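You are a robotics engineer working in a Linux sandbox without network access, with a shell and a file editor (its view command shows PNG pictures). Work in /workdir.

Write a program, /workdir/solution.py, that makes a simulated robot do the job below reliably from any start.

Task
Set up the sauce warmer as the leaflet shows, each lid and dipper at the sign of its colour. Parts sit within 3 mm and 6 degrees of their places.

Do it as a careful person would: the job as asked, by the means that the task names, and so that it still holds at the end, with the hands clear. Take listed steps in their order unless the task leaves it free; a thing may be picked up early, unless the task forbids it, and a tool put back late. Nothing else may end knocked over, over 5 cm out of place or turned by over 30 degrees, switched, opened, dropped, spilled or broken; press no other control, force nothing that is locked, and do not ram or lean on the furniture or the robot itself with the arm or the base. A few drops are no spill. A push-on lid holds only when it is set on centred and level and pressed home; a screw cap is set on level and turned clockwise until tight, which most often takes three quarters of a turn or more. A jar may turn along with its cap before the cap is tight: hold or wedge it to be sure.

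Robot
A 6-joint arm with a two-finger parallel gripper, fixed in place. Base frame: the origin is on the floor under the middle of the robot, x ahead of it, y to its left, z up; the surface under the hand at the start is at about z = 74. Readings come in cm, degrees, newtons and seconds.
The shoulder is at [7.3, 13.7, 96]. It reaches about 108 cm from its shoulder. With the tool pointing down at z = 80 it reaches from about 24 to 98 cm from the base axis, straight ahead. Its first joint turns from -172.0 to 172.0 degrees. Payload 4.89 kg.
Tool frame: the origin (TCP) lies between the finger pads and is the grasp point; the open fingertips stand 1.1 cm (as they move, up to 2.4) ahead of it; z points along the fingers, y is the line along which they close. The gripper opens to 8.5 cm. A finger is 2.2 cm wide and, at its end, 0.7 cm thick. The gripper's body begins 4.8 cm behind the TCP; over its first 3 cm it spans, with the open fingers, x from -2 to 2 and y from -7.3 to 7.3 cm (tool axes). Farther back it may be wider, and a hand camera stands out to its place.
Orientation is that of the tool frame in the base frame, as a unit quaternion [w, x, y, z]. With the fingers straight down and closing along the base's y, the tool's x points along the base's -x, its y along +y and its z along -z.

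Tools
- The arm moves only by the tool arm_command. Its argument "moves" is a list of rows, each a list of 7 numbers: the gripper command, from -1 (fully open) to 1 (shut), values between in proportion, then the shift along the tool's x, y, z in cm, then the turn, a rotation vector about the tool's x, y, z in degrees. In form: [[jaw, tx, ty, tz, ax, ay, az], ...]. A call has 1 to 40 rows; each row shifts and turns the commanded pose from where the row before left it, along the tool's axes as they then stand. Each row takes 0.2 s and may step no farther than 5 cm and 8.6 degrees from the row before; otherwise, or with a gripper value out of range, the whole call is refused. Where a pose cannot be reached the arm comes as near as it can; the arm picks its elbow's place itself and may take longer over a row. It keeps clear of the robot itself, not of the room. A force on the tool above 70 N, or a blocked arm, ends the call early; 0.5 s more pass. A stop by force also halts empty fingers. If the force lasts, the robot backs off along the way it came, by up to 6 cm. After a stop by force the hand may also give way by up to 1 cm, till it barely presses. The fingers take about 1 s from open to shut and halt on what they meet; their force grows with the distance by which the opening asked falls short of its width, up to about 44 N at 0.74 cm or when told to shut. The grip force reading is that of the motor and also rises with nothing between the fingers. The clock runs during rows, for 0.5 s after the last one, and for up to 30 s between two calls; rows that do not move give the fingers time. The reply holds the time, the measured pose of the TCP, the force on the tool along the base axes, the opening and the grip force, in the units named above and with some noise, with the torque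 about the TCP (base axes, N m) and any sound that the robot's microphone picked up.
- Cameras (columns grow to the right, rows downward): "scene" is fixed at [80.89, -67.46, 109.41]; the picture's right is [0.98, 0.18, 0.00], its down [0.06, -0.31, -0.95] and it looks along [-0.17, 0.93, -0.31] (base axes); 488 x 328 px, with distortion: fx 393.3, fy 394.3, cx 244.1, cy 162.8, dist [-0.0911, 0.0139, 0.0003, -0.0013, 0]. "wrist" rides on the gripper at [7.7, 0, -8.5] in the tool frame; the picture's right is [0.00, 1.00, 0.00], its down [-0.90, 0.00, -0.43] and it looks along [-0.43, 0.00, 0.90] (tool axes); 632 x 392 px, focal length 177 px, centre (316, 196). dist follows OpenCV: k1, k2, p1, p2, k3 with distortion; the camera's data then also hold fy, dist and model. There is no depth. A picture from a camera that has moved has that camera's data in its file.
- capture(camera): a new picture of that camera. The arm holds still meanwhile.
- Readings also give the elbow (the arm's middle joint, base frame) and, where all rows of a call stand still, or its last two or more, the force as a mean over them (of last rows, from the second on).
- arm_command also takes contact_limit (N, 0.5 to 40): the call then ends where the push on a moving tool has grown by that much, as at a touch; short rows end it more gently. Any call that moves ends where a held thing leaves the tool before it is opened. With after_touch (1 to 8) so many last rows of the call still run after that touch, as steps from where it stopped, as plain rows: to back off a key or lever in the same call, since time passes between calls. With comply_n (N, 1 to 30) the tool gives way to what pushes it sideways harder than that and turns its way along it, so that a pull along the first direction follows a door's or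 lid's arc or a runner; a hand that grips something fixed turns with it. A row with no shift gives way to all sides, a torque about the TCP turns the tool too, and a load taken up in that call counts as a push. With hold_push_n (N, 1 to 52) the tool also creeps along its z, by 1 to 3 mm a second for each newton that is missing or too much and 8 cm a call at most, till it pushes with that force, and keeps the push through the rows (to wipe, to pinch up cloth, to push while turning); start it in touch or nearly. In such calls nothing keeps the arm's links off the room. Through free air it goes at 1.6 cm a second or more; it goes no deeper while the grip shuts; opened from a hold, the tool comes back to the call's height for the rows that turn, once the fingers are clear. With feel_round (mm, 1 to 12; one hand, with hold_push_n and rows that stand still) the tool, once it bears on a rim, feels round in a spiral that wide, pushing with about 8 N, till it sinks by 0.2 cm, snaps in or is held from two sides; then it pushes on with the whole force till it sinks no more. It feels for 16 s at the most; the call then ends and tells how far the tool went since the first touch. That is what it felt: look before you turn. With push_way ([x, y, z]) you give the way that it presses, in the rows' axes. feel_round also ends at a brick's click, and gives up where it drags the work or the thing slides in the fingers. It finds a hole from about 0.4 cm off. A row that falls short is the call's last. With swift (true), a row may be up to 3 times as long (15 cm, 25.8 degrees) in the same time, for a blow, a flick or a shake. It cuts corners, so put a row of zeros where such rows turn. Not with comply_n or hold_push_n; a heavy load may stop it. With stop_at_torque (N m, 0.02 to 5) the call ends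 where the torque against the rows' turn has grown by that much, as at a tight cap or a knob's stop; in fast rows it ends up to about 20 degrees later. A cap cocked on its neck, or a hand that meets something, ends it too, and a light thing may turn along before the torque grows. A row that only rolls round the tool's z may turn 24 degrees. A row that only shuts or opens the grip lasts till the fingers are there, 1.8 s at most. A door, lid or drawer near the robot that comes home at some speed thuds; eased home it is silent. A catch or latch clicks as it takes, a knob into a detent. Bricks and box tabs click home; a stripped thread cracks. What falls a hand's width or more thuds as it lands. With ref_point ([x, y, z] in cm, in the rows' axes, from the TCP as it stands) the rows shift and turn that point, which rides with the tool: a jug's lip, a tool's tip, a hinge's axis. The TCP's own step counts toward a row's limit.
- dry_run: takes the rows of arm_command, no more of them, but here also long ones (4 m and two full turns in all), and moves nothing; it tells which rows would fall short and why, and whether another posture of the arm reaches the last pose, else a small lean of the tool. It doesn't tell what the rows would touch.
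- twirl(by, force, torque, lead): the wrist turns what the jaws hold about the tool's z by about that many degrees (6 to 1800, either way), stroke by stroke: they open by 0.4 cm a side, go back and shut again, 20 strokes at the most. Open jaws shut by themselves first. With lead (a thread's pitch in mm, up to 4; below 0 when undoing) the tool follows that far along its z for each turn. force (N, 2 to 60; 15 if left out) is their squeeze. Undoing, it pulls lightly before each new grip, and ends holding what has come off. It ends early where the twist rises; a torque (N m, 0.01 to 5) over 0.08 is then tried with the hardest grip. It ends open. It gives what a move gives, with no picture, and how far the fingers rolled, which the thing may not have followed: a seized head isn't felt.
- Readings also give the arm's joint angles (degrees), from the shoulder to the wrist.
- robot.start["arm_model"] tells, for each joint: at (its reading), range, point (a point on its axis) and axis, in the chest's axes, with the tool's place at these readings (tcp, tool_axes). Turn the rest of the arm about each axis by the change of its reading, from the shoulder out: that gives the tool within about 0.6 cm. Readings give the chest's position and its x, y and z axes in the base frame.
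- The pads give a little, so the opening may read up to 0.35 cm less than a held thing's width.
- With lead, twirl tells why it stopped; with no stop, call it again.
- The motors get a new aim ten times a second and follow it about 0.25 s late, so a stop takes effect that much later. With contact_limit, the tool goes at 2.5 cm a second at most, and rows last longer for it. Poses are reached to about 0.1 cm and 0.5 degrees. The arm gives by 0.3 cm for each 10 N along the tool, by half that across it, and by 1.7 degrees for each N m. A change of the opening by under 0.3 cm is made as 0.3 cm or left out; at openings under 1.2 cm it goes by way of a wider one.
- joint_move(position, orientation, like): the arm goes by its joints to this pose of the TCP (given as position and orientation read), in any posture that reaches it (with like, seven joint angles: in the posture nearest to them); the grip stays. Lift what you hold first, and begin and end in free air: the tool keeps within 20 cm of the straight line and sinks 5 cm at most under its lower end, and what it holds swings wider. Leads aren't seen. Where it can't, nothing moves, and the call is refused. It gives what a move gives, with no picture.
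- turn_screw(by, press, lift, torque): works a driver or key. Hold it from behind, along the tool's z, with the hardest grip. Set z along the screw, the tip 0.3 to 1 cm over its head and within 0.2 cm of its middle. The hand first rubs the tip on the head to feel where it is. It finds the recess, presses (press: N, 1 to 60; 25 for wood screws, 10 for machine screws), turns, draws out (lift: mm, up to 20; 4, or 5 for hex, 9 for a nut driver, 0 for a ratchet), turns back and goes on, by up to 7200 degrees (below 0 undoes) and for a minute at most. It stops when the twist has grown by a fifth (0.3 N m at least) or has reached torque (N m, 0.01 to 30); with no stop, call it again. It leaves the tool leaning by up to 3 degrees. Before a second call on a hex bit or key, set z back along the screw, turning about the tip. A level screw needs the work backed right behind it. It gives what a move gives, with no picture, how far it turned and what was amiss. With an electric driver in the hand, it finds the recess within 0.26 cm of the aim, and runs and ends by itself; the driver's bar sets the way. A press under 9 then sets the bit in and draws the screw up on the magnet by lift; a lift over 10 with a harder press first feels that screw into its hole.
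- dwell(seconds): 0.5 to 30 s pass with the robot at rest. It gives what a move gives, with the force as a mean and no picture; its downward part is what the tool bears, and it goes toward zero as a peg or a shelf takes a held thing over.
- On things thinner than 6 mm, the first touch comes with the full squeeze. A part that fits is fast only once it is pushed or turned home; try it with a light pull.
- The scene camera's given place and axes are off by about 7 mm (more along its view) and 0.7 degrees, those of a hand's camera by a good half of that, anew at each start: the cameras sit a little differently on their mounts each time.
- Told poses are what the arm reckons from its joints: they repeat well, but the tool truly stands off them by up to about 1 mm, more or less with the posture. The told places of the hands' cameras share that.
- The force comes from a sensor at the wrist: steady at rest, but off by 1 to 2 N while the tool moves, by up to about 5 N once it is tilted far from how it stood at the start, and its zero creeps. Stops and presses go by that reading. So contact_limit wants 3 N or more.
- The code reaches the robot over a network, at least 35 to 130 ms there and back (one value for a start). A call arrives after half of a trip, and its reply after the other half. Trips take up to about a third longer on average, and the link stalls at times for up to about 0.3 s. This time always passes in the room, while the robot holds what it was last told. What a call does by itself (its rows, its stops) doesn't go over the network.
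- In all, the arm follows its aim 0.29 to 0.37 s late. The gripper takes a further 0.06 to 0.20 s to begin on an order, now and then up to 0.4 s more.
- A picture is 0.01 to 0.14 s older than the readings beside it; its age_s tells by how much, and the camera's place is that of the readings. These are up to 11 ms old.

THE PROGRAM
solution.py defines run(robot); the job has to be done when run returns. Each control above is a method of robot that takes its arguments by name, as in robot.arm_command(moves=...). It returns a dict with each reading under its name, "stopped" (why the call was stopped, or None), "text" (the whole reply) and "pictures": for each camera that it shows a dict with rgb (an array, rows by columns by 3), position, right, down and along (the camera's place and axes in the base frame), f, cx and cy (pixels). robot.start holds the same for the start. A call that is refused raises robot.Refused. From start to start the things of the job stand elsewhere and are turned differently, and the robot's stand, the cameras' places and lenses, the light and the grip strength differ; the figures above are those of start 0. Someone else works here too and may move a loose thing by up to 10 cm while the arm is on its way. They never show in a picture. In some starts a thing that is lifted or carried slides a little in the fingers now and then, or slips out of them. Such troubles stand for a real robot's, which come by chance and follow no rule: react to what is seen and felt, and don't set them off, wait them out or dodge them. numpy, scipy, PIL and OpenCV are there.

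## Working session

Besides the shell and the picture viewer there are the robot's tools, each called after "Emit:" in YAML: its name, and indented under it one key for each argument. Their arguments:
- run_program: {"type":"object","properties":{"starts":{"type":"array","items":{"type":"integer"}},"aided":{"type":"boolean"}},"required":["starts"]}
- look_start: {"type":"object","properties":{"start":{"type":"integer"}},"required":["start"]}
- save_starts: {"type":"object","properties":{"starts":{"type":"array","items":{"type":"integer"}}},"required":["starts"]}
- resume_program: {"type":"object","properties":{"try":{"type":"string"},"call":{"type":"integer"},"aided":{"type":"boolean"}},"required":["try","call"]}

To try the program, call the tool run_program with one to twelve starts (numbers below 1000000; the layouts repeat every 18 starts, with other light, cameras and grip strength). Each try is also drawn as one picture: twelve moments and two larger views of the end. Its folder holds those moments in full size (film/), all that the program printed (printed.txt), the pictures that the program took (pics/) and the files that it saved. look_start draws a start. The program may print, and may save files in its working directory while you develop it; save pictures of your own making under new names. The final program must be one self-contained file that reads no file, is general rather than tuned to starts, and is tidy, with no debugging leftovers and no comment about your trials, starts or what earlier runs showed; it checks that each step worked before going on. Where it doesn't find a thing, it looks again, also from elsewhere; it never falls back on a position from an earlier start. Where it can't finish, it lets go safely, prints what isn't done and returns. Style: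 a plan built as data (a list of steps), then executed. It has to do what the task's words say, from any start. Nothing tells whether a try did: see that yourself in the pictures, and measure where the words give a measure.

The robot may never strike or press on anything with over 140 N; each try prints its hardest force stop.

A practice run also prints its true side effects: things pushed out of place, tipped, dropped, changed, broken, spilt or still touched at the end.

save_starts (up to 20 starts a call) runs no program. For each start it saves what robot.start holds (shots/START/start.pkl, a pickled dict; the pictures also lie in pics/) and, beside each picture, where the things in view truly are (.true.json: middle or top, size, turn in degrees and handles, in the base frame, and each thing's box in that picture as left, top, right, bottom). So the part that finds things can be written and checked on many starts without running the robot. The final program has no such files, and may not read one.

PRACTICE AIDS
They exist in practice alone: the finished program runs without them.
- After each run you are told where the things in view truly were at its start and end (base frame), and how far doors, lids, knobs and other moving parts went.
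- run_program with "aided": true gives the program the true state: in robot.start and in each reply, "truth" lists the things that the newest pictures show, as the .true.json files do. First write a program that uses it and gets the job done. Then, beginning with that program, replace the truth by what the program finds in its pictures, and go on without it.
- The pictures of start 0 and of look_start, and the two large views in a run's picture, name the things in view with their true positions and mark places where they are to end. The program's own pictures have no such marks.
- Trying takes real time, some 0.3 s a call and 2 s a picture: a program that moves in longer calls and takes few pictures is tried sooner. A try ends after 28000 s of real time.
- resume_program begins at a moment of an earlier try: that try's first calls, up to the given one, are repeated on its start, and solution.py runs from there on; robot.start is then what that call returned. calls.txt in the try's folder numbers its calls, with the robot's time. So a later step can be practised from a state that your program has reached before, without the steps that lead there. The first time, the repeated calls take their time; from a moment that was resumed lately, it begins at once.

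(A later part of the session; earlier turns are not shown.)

```bash
cd /workdir; ls; wc -l src/*; cat build.sh lg.sh
```

```text
__pycache__
ba.py
build.sh
dev.py
explib.py
fitshape.py
fs2.py
fs3.py
fs4.py
head.py
lg.sh
maxtrouble.txt
mm.py
mont.py
mont2.py
ortho.py
pic.py
pics
runs
shots
show.py
solution.py
src
start0
sv
t1.py
t10.py
t11.py
t2.py
t3.py
t4.py
t5.py
t6.py
t7.py
t8.py
t9.py
up.py
v
  236 src/a_geometry.py
  228 src/b_parts.py
   44 src/c_gripper.py
  152 src/d_vision.py
  224 src/e_search.py
  124 src/f_arm.py
  234 src/g_world.py
  157 src/h_scout.py
  211 src/m_worker.py
   29 src/p_plan.py
   10 src/r_run.py
   28 src/t_survey.py
  111 src/x_debug.py
 1788 total
#!/bin/bash
# build.sh [extra files]: concatenates src/[a-s]_*.py and the extras into solution.py
cd /workdir; cat src/[a-s]_*.py "$@" > solution.py; python3 -m py_compile solution.py && wc -l solution.py
#!/bin/bash
# lg.sh RUNPREFIX [from] [to]: compact log
f=$(ls -d /workdir/runs/$1* | head -1)/log.txt
awk -v a=${2:-0} -v b=${3:-99999} '{n=substr($1,2)+0; if ($1!~/^\[/ || (n>=a && n<=b)) print}' $f | sed -e 's/  */ /g' -e 's/-0\. /0 /g' -e 's/\b0\. /0 /g' -e 's/\[ /[/g' -e 's/ \]/]/g' -e 's/\b0\.\([0-9]\)/.\1/g' -e "s/, 'push_way[^}]*//" -e 's/; the commanded pose[^|]*//' | cut -c1-${W:-170}
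```

```bash
cd /workdir; cat src/a_geometry.py src/b_parts.py src/c_gripper.py
```

```text
"""Sets up the sauce warmer as its leaflet shows.

Every part is found by fitting a model of its edges to pictures of the hand camera. A grasp is
chosen that is clear of all other things both where the part lies and where it goes. The part is
looked at again in the hand, lowered into its seat by touch, and checked there.

Units are cm, degrees and newtons. A pose is a 4 x 4 matrix, in the robot's base frame unless
its name or comment says otherwise.
"""
import collections
import contextlib
import dataclasses
import functools
import itertools
from dataclasses import dataclass, field

import cv2
import numpy as np
from scipy import ndimage
from scipy.spatial.transform import Rotation


# ---------------------------------------------------------------------------------- geometry

X, Y, Z = np.eye(3)


def shift(*offset):
    pose = np.eye(4)
    pose[:3, 3] = np.ravel(offset)
    return pose


def spin(vector):
    """The turn about a vector by its length in degrees."""
    pose = np.eye(4)
    pose[:3, :3] = cv2.Rodrigues(np.radians(np.asarray(vector, float)))[0]
    return pose


def spin_of(pose):
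    return Rotation.from_matrix(pose[:3, :3]).as_rotvec(degrees=True)


def inverse(pose):
    return np.linalg.inv(pose)


def moved(pose, points):
    return np.asarray(points) @ pose[:3, :3].T + pose[:3, 3]


def norm(vectors):
    return np.linalg.norm(vectors, axis=-1)


def unit(vectors):
    return vectors / np.maximum(norm(vectors), 1e-9)[..., None]


def cross(a, b):
    """The cross product of two single vectors (much quicker than numpy's for these)."""
    return np.array([a[1] * b[2] - a[2] * b[1], a[2] * b[0] - a[0] * b[2], a[0] * b[1] - a[1] * b[0]])


def angle_between(a, b):
    return np.degrees(np.arccos(np.clip(unit(a) @ unit(b), -1, 1)))


def swing(a, b):
    """The shortest turn that takes direction a to direction b, as a vector."""
    return unit(cross(a, b)) * angle_between(a, b)


def nudged(pose, offset=(0, 0, 0), turn=(0, 0, 0), about=None):
    """The pose turned about a point (its own origin if none) and shifted, along the base axes."""
    about = pose[:3, 3] if about is None else about
    return shift(about + offset) @ spin(turn) @ shift(-about) @ pose


def heading(pose):
    return np.degrees(np.arctan2(pose[1, 0], pose[0, 0]))


def wrapped(degrees):
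    return (degrees + 180) % 360 - 180


def gap(pose, goal):
    """How far two poses lie apart, in cm and in degrees."""
    return norm(pose[:3, 3] - goal[:3, 3]), norm(spin_of(inverse(pose) @ goal))


def spaced(a, b, step):
    """Points about one step apart along a line, without its ends."""
    a, b = np.asarray(a, float), np.asarray(b, float)
    count = max(1, round(float(norm(b - a)) / step))
    return a + np.outer((np.arange(count) + 0.5) / count, b - a)


def ring(count):
    """Level directions, evenly spread."""
    angles = np.linspace(0, 2 * np.pi, count, endpoint=False)
    return np.c_[np.cos(angles), np.sin(angles), 0 * angles]


class Shape:
    """Boxes and upright cylinders with cuts through them, and the edges and colours they show."""

    def __init__(self, step=0.35):
        self.step = step
        self.solids, self.cuts = [], []     # rows of: middle, half size, whether round
        self.drums = []                     # round walls, whose outline moves with the view
        self.points, self.tangents = np.zeros((0, 3)), np.zeros((0, 3))
        self.facing = np.zeros((0, 3))      # the side from which alone an edge shows, if any
        self.patches = {}                   # colour: points on the surface

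    def edge(self, points, tangents, facing):
        self.points = np.vstack([self.points, points])
        self.tangents = np.vstack([self.tangents, np.broadcast_to(tangents, points.shape)])
        self.facing = np.vstack([self.facing, np.broadcast_to(facing, points.shape)])

    def line(self, *corners, facing=0):
        for a, b in itertools.pairwise(np.array(corners, float)):
            self.edge(spaced(a, b, self.step), unit(b - a), facing)

    def rectangle(self, x, y, length, width, z, facing=0):
        self.line(*[(x + i * length / 2, y + j * width / 2, z)
                    for i, j in ((1, 1), (-1, 1), (-1, -1), (1, -1), (1, 1))], facing=facing)

    def circle(self, x, y, radius, z, facing=0):
        out = ring(4 * round(1.6 * radius / self.step))
        self.edge(out * radius + (x, y, z), np.cross(Z, out), facing)

    def box(self, x, y, length, width, low, high, edges="", cut=False):
        (self.cuts if cut else self.solids).append(
            (x, y, (low + high) / 2, length / 2, width / 2, (high - low) / 2 + 0.01 * cut, 0))
        for z, facing in self.levels(low, high, edges):
            self.rectangle(x, y, length, width, z, facing)
        if "side" in edges:
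            for i, j in itertools.product((-length / 2, length / 2), (-width / 2, width / 2)):
                self.line((x + i, y + j, low), (x + i, y + j, high))

    def cylinder(self, x, y, radius, low, high, edges="", cut=False):
        (self.cuts if cut else self.solids).append(
            (x, y, (low + high) / 2, radius, radius, (high - low) / 2 + 0.01 * cut, 1))
        for z, facing in self.levels(low, high, edges):
            self.circle(x, y, radius, z, facing)
        if "side" in edges:
            self.drums.append((spaced((x, y, low), (x, y, high), self.step), radius))

    @staticmethod
    def levels(low, high, edges):
        """A sheet shows only the outline of the face that is turned to the eye."""
        named = {"top": [(high, 0)], "foot": [(low, 0)], "sheet": [(high, Z), (low, -Z)]}
        return [level for name in edges.split() for level in named.get(name, [])]

    def paint(self, colour, points):
        self.patches[colour] = np.vstack([self.patches.get(colour, np.zeros((0, 3))), points])

    def edges_from(self, eye):
        """Points and tangents of all edges, hidden or not, for an eye in the shape's frame."""
        shown = ((eye - self.points) * self.facing).sum(1) >= 0
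        points, tangents = [self.points[shown]], [self.tangents[shown]]
        for axis, radius in self.drums:
            to_eye = (eye - axis[0]) * (1, 1, 0)
            cos = radius / max(norm(to_eye), 1e-6)
            if cos < 0.9:
                for side in (-1, 1):
                    out = cos * unit(to_eye) + side * np.sqrt(1 - cos ** 2) * np.cross(Z, unit(to_eye))
                    points.append(axis + radius * out)
                    tangents.append(np.tile(Z, (len(axis), 1)))
        return np.vstack(points), np.vstack(tangents)

    @staticmethod
    def crossings(bodies, starts, ways):
        """How far along each ray it enters and leaves each body."""
        bodies = np.array(bodies)
        at, ways = starts[:, None] - bodies[:, :3], np.where(abs(ways) < 1e-7, 1e-7, ways)[:, None]
        half, is_round = bodies[:, 3:6] * np.sign(ways), bodies[:, 6] > 0
        near, far = (-half - at) / ways, (half - at) / ways
        enter, leave = near.max(-1), far.min(-1)
        a, b = (ways[..., :2] ** 2).sum(-1), (at * ways)[..., :2].sum(-1)
        root = np.sqrt(np.maximum(b * b - a * ((at[..., :2] ** 2).sum(-1) - bodies[:, 3] ** 2), 0))
        return (np.where(is_round, np.maximum(enter, (-b - root) / a), enter),
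                np.where(is_round, np.minimum(leave, (-b + root) / a), leave))

    def hides(self, points, eye):
        """Which points the shape hides from an eye, all in the shape's frame."""
        ways = unit(eye - points)
        enter, leave = self.crossings(self.solids, points, ways)
        enter = np.maximum(enter, 0)
        blocked = (leave - enter > 0.06) & (enter < norm(eye - points)[:, None])
        if self.cuts:
            cut_in, cut_out = self.crossings(self.cuts, points, ways)
            blocked &= ~((cut_in[:, None] < enter[..., None] + 0.05)
                         & (cut_out[:, None] > leave[..., None] - 0.05)).any(-1)
        return blocked.any(-1)

    def distance(self, points):
        """How far points in the shape's frame lie outside it (negative inside)."""
        def nearest(bodies, bore):
            bodies = np.array(bodies)
            at, is_round = points[:, None] - bodies[:, :3], bodies[:, 6] > 0
            x, y, z = np.moveaxis(abs(at) - bodies[:, 3:6], -1, 0)
            x = np.where(is_round, np.hypot(at[..., 0], at[..., 1]) - bodies[:, 3], x)
            over = np.stack([x, np.where(is_round, -np.inf, y), z - bore * is_round])
            return (np.sqrt((np.maximum(over, 0) ** 2).sum(0)) + np.minimum(over.max(0), 0)).min(1)
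        outside = nearest(self.solids, 0)
        return np.maximum(outside, -nearest(self.cuts, 2.0)) if self.cuts else outside

    def outline(self):
        """Points along the rims of all its solids, about 1 cm apart."""
        rims = Shape(step=1.0)
        for x, y, z, a, b, c, is_round in self.solids:
            if is_round:
                rims.cylinder(x, y, a, z - c, z + c, "top foot")
            else:
                rims.box(x, y, 2 * a, 2 * b, z - c, z + c, "top side foot")
        return rims.points

    def bounds(self):
        solids = np.array(self.solids)
        return (solids[:, :3] - solids[:, 3:6]).min(0), (solids[:, :3] + solids[:, 3:6]).max(0)

    def middle(self):
        return np.mean(self.bounds, axis=0)

    def radius(self):
        return norm(self.bounds[1] - self.middle)


# ------------------------------------------------------------------------------------- parts
# A shape's origin is the middle of its foot. The base's x runs along it, its signs are at -y.

TABLE_HEIGHT = 74.0
BOARD_SIZE = np.array([88.0, 34.0])
BOARD_THICKNESS = 1.0
COLOURS = ("red", "green", "yellow")
PITCH = 9.0                                  # between the three places of the warmer
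DECK = 1.8                                   # height of the base's deck
CANDLE_Y, DIPPER_Y, SIGN_Y = -1.0, 6.4, -7.84
PANEL_X, PANEL_HEIGHT = 14.0, 8.0
PLATE_THICKNESS, RIM_THICKNESS, POT_HEIGHT, LID_PLUG = 0.3, 0.3, 5.2, 0.5


def either_way(*values):
    return sorted({sign * value for value in values for sign in (-1, 1)})


def board_shape():
    shape = Shape(step=1.5)
    shape.box(0, 0, *BOARD_SIZE, -BOARD_THICKNESS, 0, "top")
    shape.paint("wood", [(x, y, 0) for x in range(-43, 44, 2) for y in range(-16, 17, 4)])
    shape.paint("grey", [(x, y, 0) for x in range(-48, 49, 2) for y in range(-18, 19, 4)
                         if abs(x) > 44 or abs(y) > 17])
    return shape


def leaflet_shape():
    shape = Shape(step=0.7)
    shape.box(0, 14.85, 42.0, 29.7, -0.3, 0, "top")
    shape.paint("white", [(x, y, 0) for x in np.linspace(-20, 20, 21) for y in (0.5, 1.5)]
                + [(x, y, 0) for x in either_way(17, 19, 20.5) for y in (3, 5, 7)])
    return shape


def base_shape():
    shape = Shape(step=0.5)
    shape.box(0, 0, 29.87, 17.47, 0, DECK, "top")
    for x in (-PITCH, 0, PITCH):
        for y, inner, top in ((CANDLE_Y, 2.29, 2.4), (DIPPER_Y, 1.89, 2.95)):
            shape.cylinder(x, y, inner + 0.3, DECK, top, "top foot")
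            shape.cylinder(x, y, inner, DECK, top, "foot", cut=True)
            shape.circle(x, y, inner, top - 0.09)
        shape.box(x, SIGN_Y, 5.92, 1.21, DECK, 2.96, "top side foot")
        shape.box(x, SIGN_Y, 5.34, 0.6, DECK, 2.96, cut=True)
        shape.rectangle(x, SIGN_Y, 5.32, 0.57, 2.8)
    for x in (-PANEL_X, PANEL_X):
        shape.box(x, CANDLE_Y, 1.19, 9.68, DECK, 3.97, "top side foot")
        shape.box(x, CANDLE_Y, 0.64, 9.16, DECK, 3.97, cut=True)
        shape.rectangle(x, CANDLE_Y, 0.62, 9.14, 3.8)
    shape.paint("grey", [(x, y, DECK) for x in (-13, -4.5, 4.5, 13) for y in (-6.5, -3, 2, 5, 8)])
    return shape


def candle_shape():
    shape = Shape(step=0.25)
    shape.cylinder(0, 0, 2.19, 0, 2.18, "top side foot")
    shape.circle(0, 0, 2.0, 2.18)
    shape.paint("white", np.vstack([ring(8) * 1.6, ring(4) * 0.7]) + (0, 0, 2.17))
    return shape


def panel_shape(faces=True):
    """Without its faces, only its corners: all that tells its pose when it is seen edge on."""
    shape = Shape(step=0.3)
    shape.box(0, 0, 0.47, 8.94, 0, PANEL_HEIGHT - 0.02)
    shape.box(0, 0, 0.47, 3.96, PANEL_HEIGHT - 0.02, 8.95)
    shape.box(0, 0, 0.47, 3.44, 8.95, 9.19)
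    corners = [(4.47, 0), (4.47, 7.98), (1.98, 7.98), (1.72, 9.19)]
    corners += [(-y, z) for y, z in corners[::-1]]
    for y, z in corners:
        shape.edge(np.array([(x, y, z) for x in (-0.1, 0, 0.1)]), X, 0)
    for side in (-1, 1) if faces else ():
        x = 0.23 * side
        shape.line(*[(x, y, z) for y, z in corners + corners[:1]])
        for y in either_way(0.8, 2.4):
            shape.line((x, y - 0.19, 2.84), (x, y - 0.19, 6.34), (x, y + 0.19, 6.34),
                       (x, y + 0.19, 2.84), (x, y - 0.19, 2.84), facing=side * X)
    shape.paint("grey", [(0, y, 8.0) for y in either_way(2.6, 3.3, 4)] + [(0, y, 9.1) for y in (-1.3, 0, 1.3)])
    return shape


def plate_shape():
    shape = Shape(step=0.45)
    shape.box(0, 0, 30.46, 9.43, 0, PLATE_THICKNESS, "sheet")
    for x in (-PITCH, 0, PITCH):
        shape.cylinder(x, 0, 3.7, 0, PLATE_THICKNESS, "sheet", cut=True)
    for x in (-PANEL_X, PANEL_X):
        shape.box(x, 0, 0.65, 4.19, 0, PLATE_THICKNESS, "sheet", cut=True)
    shape.paint("grey", [(x, y, PLATE_THICKNESS) for x in (-13, -4.5, 4.5, 13) for y in (-3.5, 3.5)])
    return shape


def pot_shape():
    shape = Shape(step=0.3)
    shape.cylinder(0, 0, 4.17, POT_HEIGHT - RIM_THICKNESS, POT_HEIGHT - 0.02, "sheet")
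    shape.cylinder(0, 0, 3.58, 0, POT_HEIGHT - RIM_THICKNESS, "side")
    shape.cylinder(0, 0, 3.43, 0.15, POT_HEIGHT - 0.02, "top foot", cut=True)
    shape.circle(0, 0, 3.58, 0, facing=-Z)
    shape.paint("grey", np.vstack([ring(12) * 3.8, ring(4) * 2]) + (0, 0, POT_HEIGHT - 0.05))
    return shape


def lid_shape(colour):
    shape = Shape(step=0.25)
    shape.cylinder(0, 0, 3.25, 0, LID_PLUG)
    shape.cylinder(0, 0, 4.1, LID_PLUG, 0.8, "sheet")
    shape.cylinder(0, 0, 1.06, 0.8, 3.1, "top side foot")
    shape.paint(colour, [(x, y, z) for x, y, _ in ring(4) * 0.6 for z in (1.5, 2.7)])
    shape.paint("grey", ring(12) * 3.5 + (0, 0, 0.8))
    return shape


def dipper_shape(colour):
    """The stem stands on the cup's +y side."""
    shape = Shape(step=0.25)
    shape.cylinder(0, 0, 1.78, 0, 3.0, "top side")
    shape.cylinder(0, 0, 1.62, 0.15, 3.0, cut=True)
    shape.circle(0, 0, 1.78, 0, facing=-Z)
    shape.box(0, 1.5, 0.98, 0.22, 3.05, 10.0, "side")
    shape.box(0, 1.5, 1.48, 1.06, 10.08, 13.92, "top side foot")
    shape.paint(colour, [(x, 1.5, z) for x in (-0.35, 0.35) for z in (10.7, 11.6, 12.5, 13.4)])
    return shape


def sign_shape(colour):
    shape = Shape(step=0.25)
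    shape.box(0, 0, 5.14, 0.47, 0, 4.38, "top side foot")
    shape.paint(colour, [(x, 0, z) for x in (-2.2, -1.1, 0, 1.1, 2.2) for z in (3.5, 4.0)])
    return shape


def blocks(*boxes):
    shape = Shape()
    for box in boxes:
        shape.box(*box)
    return shape


def table_shape():
    """The board, the table under it and the wall behind it, in the board's frame."""
    return blocks((0, 0, *BOARD_SIZE, -BOARD_THICKNESS, 0), (0, 20, 146, 79, -5, -BOARD_THICKNESS),
                  (0, 62, 200, 8, -5, 80))


@dataclass(frozen=True, eq=False)
class Grasp:
    """A way to hold a part: the tool's pose in the part's frame."""
    tool: np.ndarray
    width: float
    cost: float
    sidle: float = 0.0      # the fingers come in from this far along the tool's x

    @property
    def opening(self):
        return min(self.width + 1.2, FULL_OPENING)


def grasps(points, closings, width, leans, depths, cost=0.0, sidles=(0.0,)):
    """Grasps from above, leaning about the closing line, with the tips some depth past a point."""
    result = []
    for point, closing, lean, sidle in itertools.product(points, closings, leans, sidles):
        axes = np.eye(4)
        axes[:3, :3] = np.c_[cross(Z, closing), closing, -Z]
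        result += [Grasp(shift(point) @ axes @ spin(lean * Y) @ shift(0, 0, depth - fingertip(width)),
                         width, cost + abs(lean) / 50 + 0.7 * rank, sidle)
                   for rank, depth in enumerate(depths)]
    return result


@dataclass(frozen=True, eq=False)
class Kind:
    name: str
    shape: Shape
    symmetry: int           # so many turns about its z leave it the same; 0 if it is round
    rests: tuple            # how it may stand: (turn, height of its lowest point over the board)
    tumbles: tuple = ()     # the turns in which it may lie after a fall
    grasps: tuple = ()
    stand: Shape = None     # what holds it up at the start
    entry: float = 0.0      # how deep it goes into its seat
    drop: float = 0.0       # how far over its seat the fingers have to let it go
    in_hand: Shape = None   # what shows of it in the fingers, if that is not its shape

    def equivalents(self, pose):
        """The poses that are the same as one, for all that shows."""
        return [pose @ spin(turn * Z) for turn in range(0, 360, 360 // (self.symmetry or 24))]


def make_kinds():
    on_board, on_table = (0 * X, 0.0), (0 * X, -BOARD_THICKNESS)

    def anywhere(tilt):
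        return on_board, on_table, (tilt * X, -BOARD_THICKNESS)
    rolled = [spin_of(spin((94.5 + 6.5 * np.cos(np.radians(roll))) * X) @ spin(roll * Z))
              for roll in range(0, 360, 40)]
    both_x, both_y, bridges = (X, -X), (Y, -Y), either_way(PITCH / 2)
    kinds = [
        Kind("leaflet", leaflet_shape(), 1, ((60 * X, -0.7),), stand=blocks((0, 14, 41.6, 27, -15, -0.3))),
        Kind("base", base_shape(), 1, (on_board,)),
        Kind("plate", plate_shape(), 2, ((0 * X, 1.7),), (0 * X,),
             grasps([(x, 0, 0.15) for x in bridges], both_x, 1.95, either_way(0, 15), (1.2,)),
             blocks(*[(x, 0, 0.6, 11, -1.7, 0) for x in bridges]), entry=1.2),
        Kind("pot", pot_shape(), 0, anywhere(15), (180 * X, 97 * X),
             grasps([(0, 0, 5.05)], [Y], 8.3, either_way(0, 12, 24), (0.8,), sidles=(-3, 3)),
             entry=4.9, drop=0.9),
        Kind("candle", candle_shape(), 0, anywhere(19), (180 * X, 90 * X),
             grasps([(0, 0, 1.75)], [Y], 4.38, either_way(0, 12, 24, 36, 48, 60), (0.8, 0.45)), entry=0.6),
        *(Kind(f"{colour} lid", lid_shape(colour), 0, anywhere(15), (141 * X, 180 * X),
               grasps([(0, 0, 2.4)], [Y], 2.2, either_way(0, 12, 24, 36, 48), (1.15, 0.7)), entry=0.5)
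          for colour in COLOURS),
        *(Kind(f"{colour} sign", sign_shape(colour), 2, (on_board,), (90 * X,),
               grasps([(0, 0, 3.4)], both_x, 5.2, either_way(0, 12, 24, 36, 48), (1.4, 0.9)),
               blocks((0, 0, 6.1, 1.3, 0, 1.25)), entry=1.2)
          for colour in COLOURS),
        *(Kind(f"{colour} dipper", dipper_shape(colour), 1, (on_board, on_table), rolled,
               grasps([(0, 1.5, 12.2)], both_y, 1.2, either_way(0, 15, 30, 45, 60), (1.5,))
               + grasps([(0, 1.5, 12.2)], both_x, 1.6, either_way(0, 15, 30, 45, 60), (1.5,))
               + grasps([(0, 0, 1.8)], ring(12), 3.6, either_way(60, 75, 90, 105, 120), (0.9,), cost=1),
               entry=1.2)
          for colour in COLOURS),
        Kind("panel", panel_shape(), 2, (on_board,), (90 * Y,),
             grasps([(0, 0, 8.0)], both_x, 0.5, either_way(0, 15, 30, 45), (1.5,))
             + grasps([(0, y, 7.0) for y in either_way(2.8)], both_x, 0.5, either_way(0, 15, 30, 45), (1.5,),
                      cost=1),
             blocks((0, 0, 1.3, 9.9, 0, 1.6)), entry=2.2, in_hand=panel_shape(faces=False))]
    return {kind.name: kind for kind in kinds}


# ----------------------------------------------------------------------------------- gripper

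FULL_OPENING = 8.5
CAMERA_IN_TOOL = shift(7.65, 0, -8.6) @ spin(-25.46 * Y) @ spin(90 * Z)


def fingertip(opening):
    """How far ahead of the TCP the fingertips stand."""
    return np.sqrt(5.715 ** 2 - (opening / 2 - 0.6) ** 2) - 3.265


def finger_blocks(opening):
    """The fingers, their links and the palm as convex blocks: (outline in y and z, half of x)."""
    y, z = opening / 2, fingertip(opening)
    elbow = (6.4 + 0.17 * y, -6.0 - 0.7 * y)
    right = [([(y, z), (y + 0.75, z), (y + 0.75, z - 3.8), (y, z - 3.8)], 1.1),
             ([(y + 0.7, z - 0.6), (y + 1.4, z - 0.8), (y + 1.45, z - 4.4), (y + 0.7, z - 4.4)], 1.0),
             ([(y + 0.1, z - 3.9), (y + 1.5, z - 3.8), (y + 1.5, z - 5.0), (1.9, -8.6), (0.6, -7.8),
               (y + 0.1, z - 4.6)], 1.95),
             ([(y + 1.4, z - 4.2), (y + 3.0, z - 4.2), (y + 3.45, z - 4.8), elbow,
               (elbow[0] - 0.6, elbow[1] - 1.2), (3.0, -9.8), (y + 1.4, z - 5.4)], 1.4)]
    left = [([(-a, b) for a, b in outline], half) for outline, half in right]
    palm = [(1.6, -4.9), (3.0, -6.0), (4.3, -9.0), (3.8, -10.5)]
    return right + left + [(palm + [(-a, b) for a, b in palm[::-1]], 1.9)]


@functools.cache
def hand_balls(opening):
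    """Small balls all over the gripper, its camera and the wrist: rows of x, y, z and radius."""
    balls = []
    for outline, half in finger_blocks(opening):
        fine = half < 1.2
        step, radius = (0.55, 0.0) if fine else (1.2, 0.2)
        rim = np.vstack([np.vstack([a, spaced(a, b, step)])
                         for a, b in itertools.pairwise(outline + outline[:1])])
        sides = np.linspace(-half, half, 3)
        balls += [(x, y, z, radius) for x in sides for y, z in rim]
        balls += [(x, *np.mean(outline, axis=0), radius) for x in sides]
    balls += [(0, 0, z, 4.0) for z in (-14, -17, -20)] + [(x, y, -11, 0.8) for x, y, _ in 3.2 * ring(12)]
    balls += [(-4.3, y, z, 1.3) for y in (-0.9, 0.9) for z in (-9.6, -11.4)]
    balls += [(8.4, 0, -10.2, 2.1), (6.5, 0, -11.5, 1.5), (4.5, 0, -12.5, 1.5)]
    return np.array(balls)
```

```bash
cd /workdir; cat src/d_vision.py src/e_search.py
```

```text
# ------------------------------------------------------------------------------------ vision

def ramp(values, zero, one):
    return np.clip((values - zero) / (one - zero), 0, 1)


def sample(image, pixels):
    """Interpolated values of an image at an array of pixels of shape (n, m, 2)."""
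    return cv2.remap(image, pixels.astype(np.float32), None, cv2.INTER_LINEAR,
                     borderMode=cv2.BORDER_REPLICATE)


class Mount:
    """How the hand camera truly sits, as a pose in the frame of the camera as it is told."""

    def __init__(self):
        self.pose = np.eye(4)


class View:
    """One picture of the hand camera."""

    def __init__(self, picture, opening, mount):
        self.rgb, self.mount = picture["rgb"], mount
        self.focal, self.centre = picture["f"], np.array([picture["cx"], picture["cy"]]) - 0.5
        self.told = shift(picture["position"])
        axes = np.c_[picture["right"], picture["down"], picture["along"]]
        self.told[:3, :3] = Rotation.from_matrix(axes).as_matrix()
        self.free = self.mask_gripper(opening)
        self.carried = []       # the (shape, pose) in the fingers, which hides things in this view alone

    def mask_gripper(self, opening):
        mask = np.zeros(self.rgb.shape[:2], np.uint8)
        to_camera = inverse(CAMERA_IN_TOOL @ self.mount.pose)
        for outline, half in finger_blocks(opening):
            corners = moved(to_camera, [(x, y, z) for y, z in outline for x in (-half, half)])
            pixels = corners[:, :2] / np.maximum(corners[:, 2:], 0.5) * self.focal + self.centre
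            cv2.fillConvexPoly(mask, cv2.convexHull(np.int32(pixels.round())), 1)
        mask[[0, -1]] = mask[:, [0, -1]] = 1
        return ndimage.distance_transform_edt(mask == 0).astype(np.float32)

    @property
    def camera(self):
        return self.told @ self.mount.pose

    @property
    def eye(self):
        return self.camera[:3, 3]

    def tones(self):
        """The picture, smoothed, with edges in shade about as strong as edges in light."""
        smooth = cv2.GaussianBlur(self.rgb.astype(np.float32), (0, 0), 0.55)
        return np.log(smooth + 0.25 * np.median(smooth))

    @property
    def hsv(self):
        """Hue, saturation and brightness, without the cast that shows on the grey gripper."""
        gripper = self.rgb[ndimage.binary_erosion(self.free == 0, iterations=8)].mean(0)
        balanced = np.float32(self.rgb * (gripper[1] / gripper / 255))
        return cv2.cvtColor(cv2.GaussianBlur(balanced, (0, 0), 0.7), cv2.COLOR_RGB2HSV)

    def colours(self):
        """For each colour, how well each pixel fits it."""
        hue, strength, light = cv2.split(self.hsv)

        def hued(middle, half):
            return ramp(abs(wrapped(hue - middle)), half + 5, half) * ramp(light, 0.06, 0.12)
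        grey = ramp(strength, 0.27, 0.17)
        return {"red": hued(3, 13) * ramp(strength, 0.42, 0.55),
                "green": hued(118, 30) * ramp(strength, 0.22, 0.35),
                "yellow": hued(45, 7) * ramp(strength, 0.52, 0.64),
                "wood": hued(39, 7) * ramp(strength, 0.18, 0.26),
                "grey": grey, "white": grey * ramp(light / np.median(light), 0.9, 1.25)}

    def project(self, points):
        """Pixels and depths of points."""
        local = moved(inverse(self.camera), points)
        depth = np.maximum(local[..., 2], 0.01)
        return local[..., :2] / depth[..., None] * self.focal + self.centre, depth

    def directions(self, points, tangents):
        """The pixels of edge points, and the ways along and across their edges in the picture."""
        pixels = self.project(points)[0]
        along = unit(self.project(points + 0.05 * tangents)[0] - pixels)
        return pixels, along, np.c_[-along[:, 1], along[:, 0]]

    def shows(self, pixels, margin=0):
        """Which pixels lie in the picture and off the gripper."""
        column = np.clip(pixels[..., 0].round(), 0, self.free.shape[1] - 1).astype(int)
        row = np.clip(pixels[..., 1].round(), 0, self.free.shape[0] - 1).astype(int)
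        return self.free[row, column] > margin

    def sees(self, points, bodies):
        """Which points are in the picture and not behind any of the (shape, pose) bodies."""
        seen, eye = self.shows(self.project(points)[0]), self.eye
        ways = unit(points - eye)
        for shape, pose in [*bodies, *self.carried]:
            to_body = moved(pose, shape.middle) - eye
            near = seen & (norm(np.cross(ways, to_body)) < shape.radius)
            if near.any():
                to_shape = inverse(pose)
                seen[near] = ~shape.hides(moved(to_shape, points[near]), moved(to_shape, eye))
        return seen

    def edges_of(self, shape, pose, others):
        """The visible edge points of a shape and their tangents, in the shape's frame."""
        points, tangents = shape.edges_from(moved(inverse(pose), self.eye))
        placed, turned = moved(pose, points), tangents @ pose[:3, :3].T
        pixels, _, across = self.directions(placed, turned)
        keep = norm(np.cross(unit(placed - self.eye), turned)) > 0.25
        keep &= self.shows(pixels + 3 * across) & self.shows(pixels - 3 * across)
        keep[keep] = self.sees(placed[keep], [(shape, pose), *others])
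        _, apart = np.unique(pixels[keep] // 1.5 @ (1, 1000), return_index=True)
        return points[keep][apart], tangents[keep][apart]

    def measure(self, points, tangents, reach):
        """Looks across modelled edges for the picture's edges, as far as reach pixels.

        Gives for each point the offset found in pixels, how clear the edge is (0 to 1), and how
        fast the point's pixel crosses the edge when the point shifts along the base axes.
        """
        (pixels, along, across), depth = self.directions(points, tangents), self.project(points)[1]
        steps = np.arange(-round(2 * reach) - 2, round(2 * reach) + 3) / 2
        lines = pixels[:, None] + steps[:, None] * across[:, None]
        before, middle, after = (sample(self.tones, lines + side * along[:, None])
                                 for side in (-1.2, 0, 1.2))
        profile = (before + middle + after) / 3
        slope = norm(profile[:, 2:] - profile[:, :-2])
        drift = norm(after - before)[:, 1:-1] / 2.4
        steps = steps[1:-1]
        peak = (slope[:, 1:-1] >= slope[:, 2:]) & (slope[:, 1:-1] > slope[:, :-2])
        clear = ramp(slope, 0.02, 0.1) * ramp(drift / (slope + 1e-6), 0.55, 0.25)
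        merit = peak * (clear * np.sqrt(slope) * np.exp(-(steps / reach) ** 2))[:, 1:-1]
        rows, best = np.arange(len(points)), merit.argmax(1) + 1
        a, b, c = (slope[rows, best + k] for k in (-1, 0, 1))
        offset = steps[best] + 0.25 * np.clip((a - c) / np.minimum(a - 2 * b + c, -1e-9), -1, 1)
        rate = np.c_[across * self.focal, -(across * (pixels - self.centre)).sum(1)] / depth[:, None]
        return offset, clear[rows, best] * (merit.max(1) > 0), rate @ self.camera[:3, :3].T


def edge_equations(view, shape, pose, edges, reach):
    """Weighted equations for a small shift and turn of a shape about its middle, from one view."""
    points = moved(pose, edges[0])
    offset, clear, rate = view.measure(points, edges[1] @ pose[:3, :3].T, reach)
    weight = np.sqrt(clear / (1 + (offset / (0.4 * reach)) ** 2))
    rate = rate * weight[:, None]
    arms = points - moved(pose, shape.middle)
    return np.c_[rate, np.radians(np.cross(arms, rate))], offset * weight, points


SURE = 0.33         # from this support on, a thing counts as found


def fit(shape, pose, views, others=(), give=(1, 1, 1, 10, 10, 10), reaches=(4, 3, 2, 1.5, 1.2),
        axes=np.eye(3)):
    """The pose near the given one at which the shape's edges meet those of the pictures.

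    give tells how far it may be expected to shift and turn along and about the axes.
    """
    frame = np.kron(np.eye(2), axes)
    stiffness = frame @ np.diag(1 / np.square(give, dtype=float)) @ frame.T
    total = np.zeros(6)
    for reach in reaches:
        edges = [view.edges_of(shape, pose, others) for view in views]
        for _ in range(3):
            matrix, vector = stiffness.copy(), -stiffness @ total
            for view, seen in zip(views, edges):
                if len(seen[0]):
                    rows, offsets, _ = edge_equations(view, shape, pose, seen, reach)
                    matrix += rows.T @ rows / reach
                    vector += rows.T @ offsets / reach
            step = np.linalg.solve(matrix, vector)
            total += step
            pose = nudged(pose, step[:3], step[3:], moved(pose, shape.middle))
    return pose


@dataclass(frozen=True)
class Match:
    """How well pictures bear out a shape at a pose: its edges and its colours, each from 0 to 1."""
    pose: np.ndarray
    edges: float
    colours: float
    shown: float        # how much of it the pictures would show, all added up

    @property
    def support(self):
        return self.edges * self.colours


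def match(shape, pose, views, others=()):
    met, count, agreed = 0.0, 0, {colour: [] for colour in shape.patches}
    for view in views:
        points, tangents = view.edges_of(shape, pose, others)
        if len(points):
            offset, clear, _ = view.measure(moved(pose, points), tangents @ pose[:3, :3].T, 1.5)
            met += (clear * ramp(abs(offset), 1.4, 0.6)).sum()
            count += len(points)
        for colour, patch in shape.patches.items():
            patch = moved(pose, patch)
            patch = patch[view.sees(patch, others)]
            if len(patch):
                agreed[colour] += list(sample(view.colours[colour], view.project(patch)[0][None])[0])
    coloured = min((np.mean(values) for values in agreed.values() if values), default=1.0)
    return Match(pose, met / (count + 10), ramp(coloured, 0.15, 0.65), count / len(shape.points))


def slide(shape, pose, view, tool):
    """Of all poses that a slide between the finger pads can give, the one with the strongest edges."""
    points, tangents = view.edges_of(shape, pose, ())
    some = slice(None, None, len(points) // 60 + 1)
    points, tangents = moved(pose, points[some]), tangents[some] @ pose[:3, :3].T
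    across = view.directions(points, tangents)[2] / 2
    offsets = np.mgrid[-1.2:1.21:0.06, 0:1, -1.2:1.51:0.1].reshape(3, -1).T @ tool[:3, :3].T
    best = (-np.inf, pose)
    for turn in np.arange(-24, 24.1, 0.75) if len(points) else ():
        turned = nudged(np.eye(4), turn=turn * tool[:3, 1], about=tool[:3, 3])
        pixels, _ = view.project(moved(turned, points) + offsets[:, None])
        slope = norm(sample(view.tones, pixels + across) - sample(view.tones, pixels - across))
        merit = np.where(view.shows(pixels), np.tanh(slope / 0.15), 0.3).mean(1)
        merit -= 0.07 * np.hypot(norm(offsets) / 0.5, turn / 5) ** 0.7 + 0.2 * np.maximum(offsets[:, 2], 0)
        if merit.max() > best[0]:
            best = merit.max(), shift(offsets[merit.argmax()]) @ turned @ pose
    return best[1]


def calibrate(mount, shape, pose, views):
    """Finds how the camera sits on the hand from views of one shape; gives the shape's pose."""
    stiffness = np.diag(1 / np.square([3, 3, 3, 1, 1, 10] + [0.5] * 6))
    for reach in (7, 6, 5, 4, 3, 2, 1.5, 1.2, 1.2):
        edges = [view.edges_of(shape, pose, ()) for view in views]
        for _ in range(4):
            matrix, vector = stiffness.copy(), np.zeros(12)
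            for view, seen in zip(views, edges):
                rows, offsets, points = edge_equations(view, shape, pose, seen, reach)
                axes, rate = view.camera[:3, :3], rows[:, :3]
                rows = np.c_[rows, -rate @ axes, -np.radians(np.cross(points - view.eye, rate)) @ axes]
                matrix += rows.T @ rows
                vector += rows.T @ offsets
            step = np.linalg.solve(matrix, vector)
            pose = nudged(pose, step[:3], step[3:6], moved(pose, shape.middle))
            mount.pose = mount.pose @ shift(step[6:9]) @ spin(step[9:])
    return pose


class Sweep:
    """Level slices through a region, each holding the edges and colours that views see there.

    Only what truly lies in a slice falls on the same cells from all views, so sliding a shape's
    level edges over the slices finds it without a first guess.
    """

    def __init__(self, views, frame, low, high, cell=0.25):
        self.views, self.frame, self.cell = views, frame, cell
        x, y = np.meshgrid(*[np.arange(a, b, cell) for a, b in zip(low, high)])
        self.grid, self.slices = np.dstack([x, y, 0 * x]), {}

    def slice(self, level):
        if level not in self.slices:
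            points = np.float32(moved(self.frame, self.grid + 2 * level * self.cell * Z))
            sums, weights = {}, 0.03
            for view in self.views:
                pixels, _ = view.project(points)
                ways = points - view.eye
                nearness = 120 * self.cell * ways[..., 2] / (ways ** 2).sum(-1)
                weight = np.float32(view.shows(pixels, 4) * np.square(nearness ** 2))
                tones = sample(view.tones, pixels)
                dx, dy = (cv2.Sobel(tones, -1, *order, scale=1 / 8) for order in ((1, 0), (0, 1)))
                xx, yy, xy = (np.einsum("ijk,ijk->ij", a, b) for a, b in ((dx, dx), (dy, dy), (dx, dy)))
                layers = {name: sample(image, pixels) for name, image in view.colours.items()}
                layers.update(cos=(xx - yy) / (xx + yy + 0.003), sin=2 * xy / (xx + yy + 0.003))
                for name, layer in layers.items():
                    sums[name] = sums.get(name, 0) + layer * weight
                weights += weight
            self.slices[level] = {name: cv2.GaussianBlur(layer / weights, (0, 0), 0.6)
                                  for name, layer in sums.items()}
        return self.slices[level]

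    def gather(self, name, points, weights, window):
        """For each cell of a window, the weighted mean of a layer at points laid out from it."""
        (top, bottom), (left, right) = window
        total = np.zeros((bottom - top, right - left), np.float32)
        for (x, y, level), weight in zip(np.rint(points / self.cell / (1, 1, 2)).astype(int), weights):
            row, column = max(top + y, 0), max(left + x, 0)
            part = self.slice(level)[name][row:max(bottom + y, 0), column:max(right + x, 0)]
            total[row - top - y:, column - left - x:][:len(part), :part.shape[1]] += float(weight) * part
        return total / len(points)

    def score(self, shape, lie, allowed):
        """The score at each allowed cell for a shape that lies in a given way over it."""
        whole = [(0, size) for size in allowed.shape]
        score = allowed * np.min([self.gather(colour, moved(lie, patch), np.ones(len(patch)), whole)
                                  for colour, patch in shape.patches.items()], axis=0)
        score *= score > 0.2
        if score.any():
            window = [(cells.min(), cells.max() + 1) for cells in np.nonzero(score)]
            eye = moved(inverse(lie), 500 * Z)
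            points, tangents = shape.edges_from(eye)
            tangents = tangents @ lie[:3, :3].T
            keep = np.flatnonzero((abs(tangents[:, 2]) < 0.7) & ~shape.hides(points, eye))
            keep = keep[::len(keep) // 200 + 1]
            points, doubled = moved(lie, points[keep]), 2 * np.arctan2(tangents[keep, 1], tangents[keep, 0])
            score[tuple(slice(*span) for span in window)] *= (
                0.15 - self.gather("cos", points, np.cos(doubled), window)
                - self.gather("sin", points, np.sin(doubled), window))
        return score

    def guesses(self, shape, lies, count, taken=()):
        """The likeliest poses of a shape whose middle is not over a (shape, pose) body in taken."""
        allowed = np.ones(self.grid.shape[:2], bool)
        for body, pose in taken:
            local = moved(inverse(pose) @ self.frame, self.grid)
            if abs(pose[2, 2]) > 0.7:
                allowed &= ((local < body.bounds[0]) | (local > body.bounds[1]))[..., :2].any(-1)
        best, which = np.zeros(allowed.shape, np.float32), np.zeros(allowed.shape, int)
        for index, lie in enumerate(lies):
            score = self.score(shape, lie, allowed)
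            which[score > best] = index
            best = np.maximum(best, score)
        rows, columns = np.nonzero((best == ndimage.maximum_filter(best, 7)) & (best > 0.04))
        around = cv2.dilate(best, np.uint8(abs(np.hypot(*np.mgrid[-5:6, -5:6]) - 4.5) < 0.6))
        order = np.argsort((0.85 * around - best)[rows, columns])[:count]       # peaks before ridges
        return [self.frame @ shift(self.grid[row, column]) @ lies[which[row, column]]
                for row, column in zip(rows[order], columns[order])]


def ways_to_lie(kind, turn, height):
    """Poses of a part at rest, headed every way, with its coloured spot over the origin."""
    shape, pose = kind.shape, spin(turn)
    spot = moved(pose, next(iter(shape.patches.values()))).mean(0)
    points = moved(pose, shape.outline)
    pose = shift(-spot[0], -spot[1], height - points[:, 2].min()) @ pose
    upright = abs(pose[2, 2]) > 0.999
    if kind.symmetry == 0:
        turns = [0] if upright else np.arange(0, 360, 30 if pose[2, 2] > 0.9 else 15)
    else:
        step = min(15, 40 / norm((points - spot)[:, :2]).max())
        turns = np.arange(0, 360 / kind.symmetry if upright else 360, max(step, 3))
    return [spin(angle * Z) @ pose for angle in turns]


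def overlaps(shape, pose, others):
    """Whether a shape's hull reaches well into that of one of the (shape, pose) bodies."""
    def inside(points, body):
        return (np.minimum(points - body.bounds[0], body.bounds[1] - points) > -0.3).all()
    for body, at in others:
        relative = inverse(at) @ pose
        if (body.distance(moved(relative, shape.outline)).min() < -0.25
                or inside(moved(relative, shape.middle), body)):
            return True
    return False


def fitted(shape, guess, views, others=(), **options):
    return match(shape, fit(shape, guess, views, others, **options), views, others)


def search(sweep, kind, rests, count, others, stand=None):
    """The matches of up to count parts of a kind that lie in one of the rests, the best first."""
    candidates = []
    for turn, height in rests:
        for guess in sweep.guesses(kind.shape, ways_to_lie(kind, turn, height), count + 2, others):
            if not overlaps(kind.shape, guess, others):
                hiding = [*others, (stand, guess)] if stand else others
                candidates.append(fitted(kind.shape, guess, sweep.views, hiding, give=(1, 1, 0.2, 8, 8, 8)))
    found, others = [], list(others)
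    for candidate in sorted(candidates, key=lambda candidate: -candidate.support):
        if (len(found) < count and candidate.support > SURE and candidate.shown > 0.3
                and not overlaps(kind.shape, candidate.pose, others)):
            found.append(candidate)
            others.append((kind.shape, candidate.pose))
    return found
```

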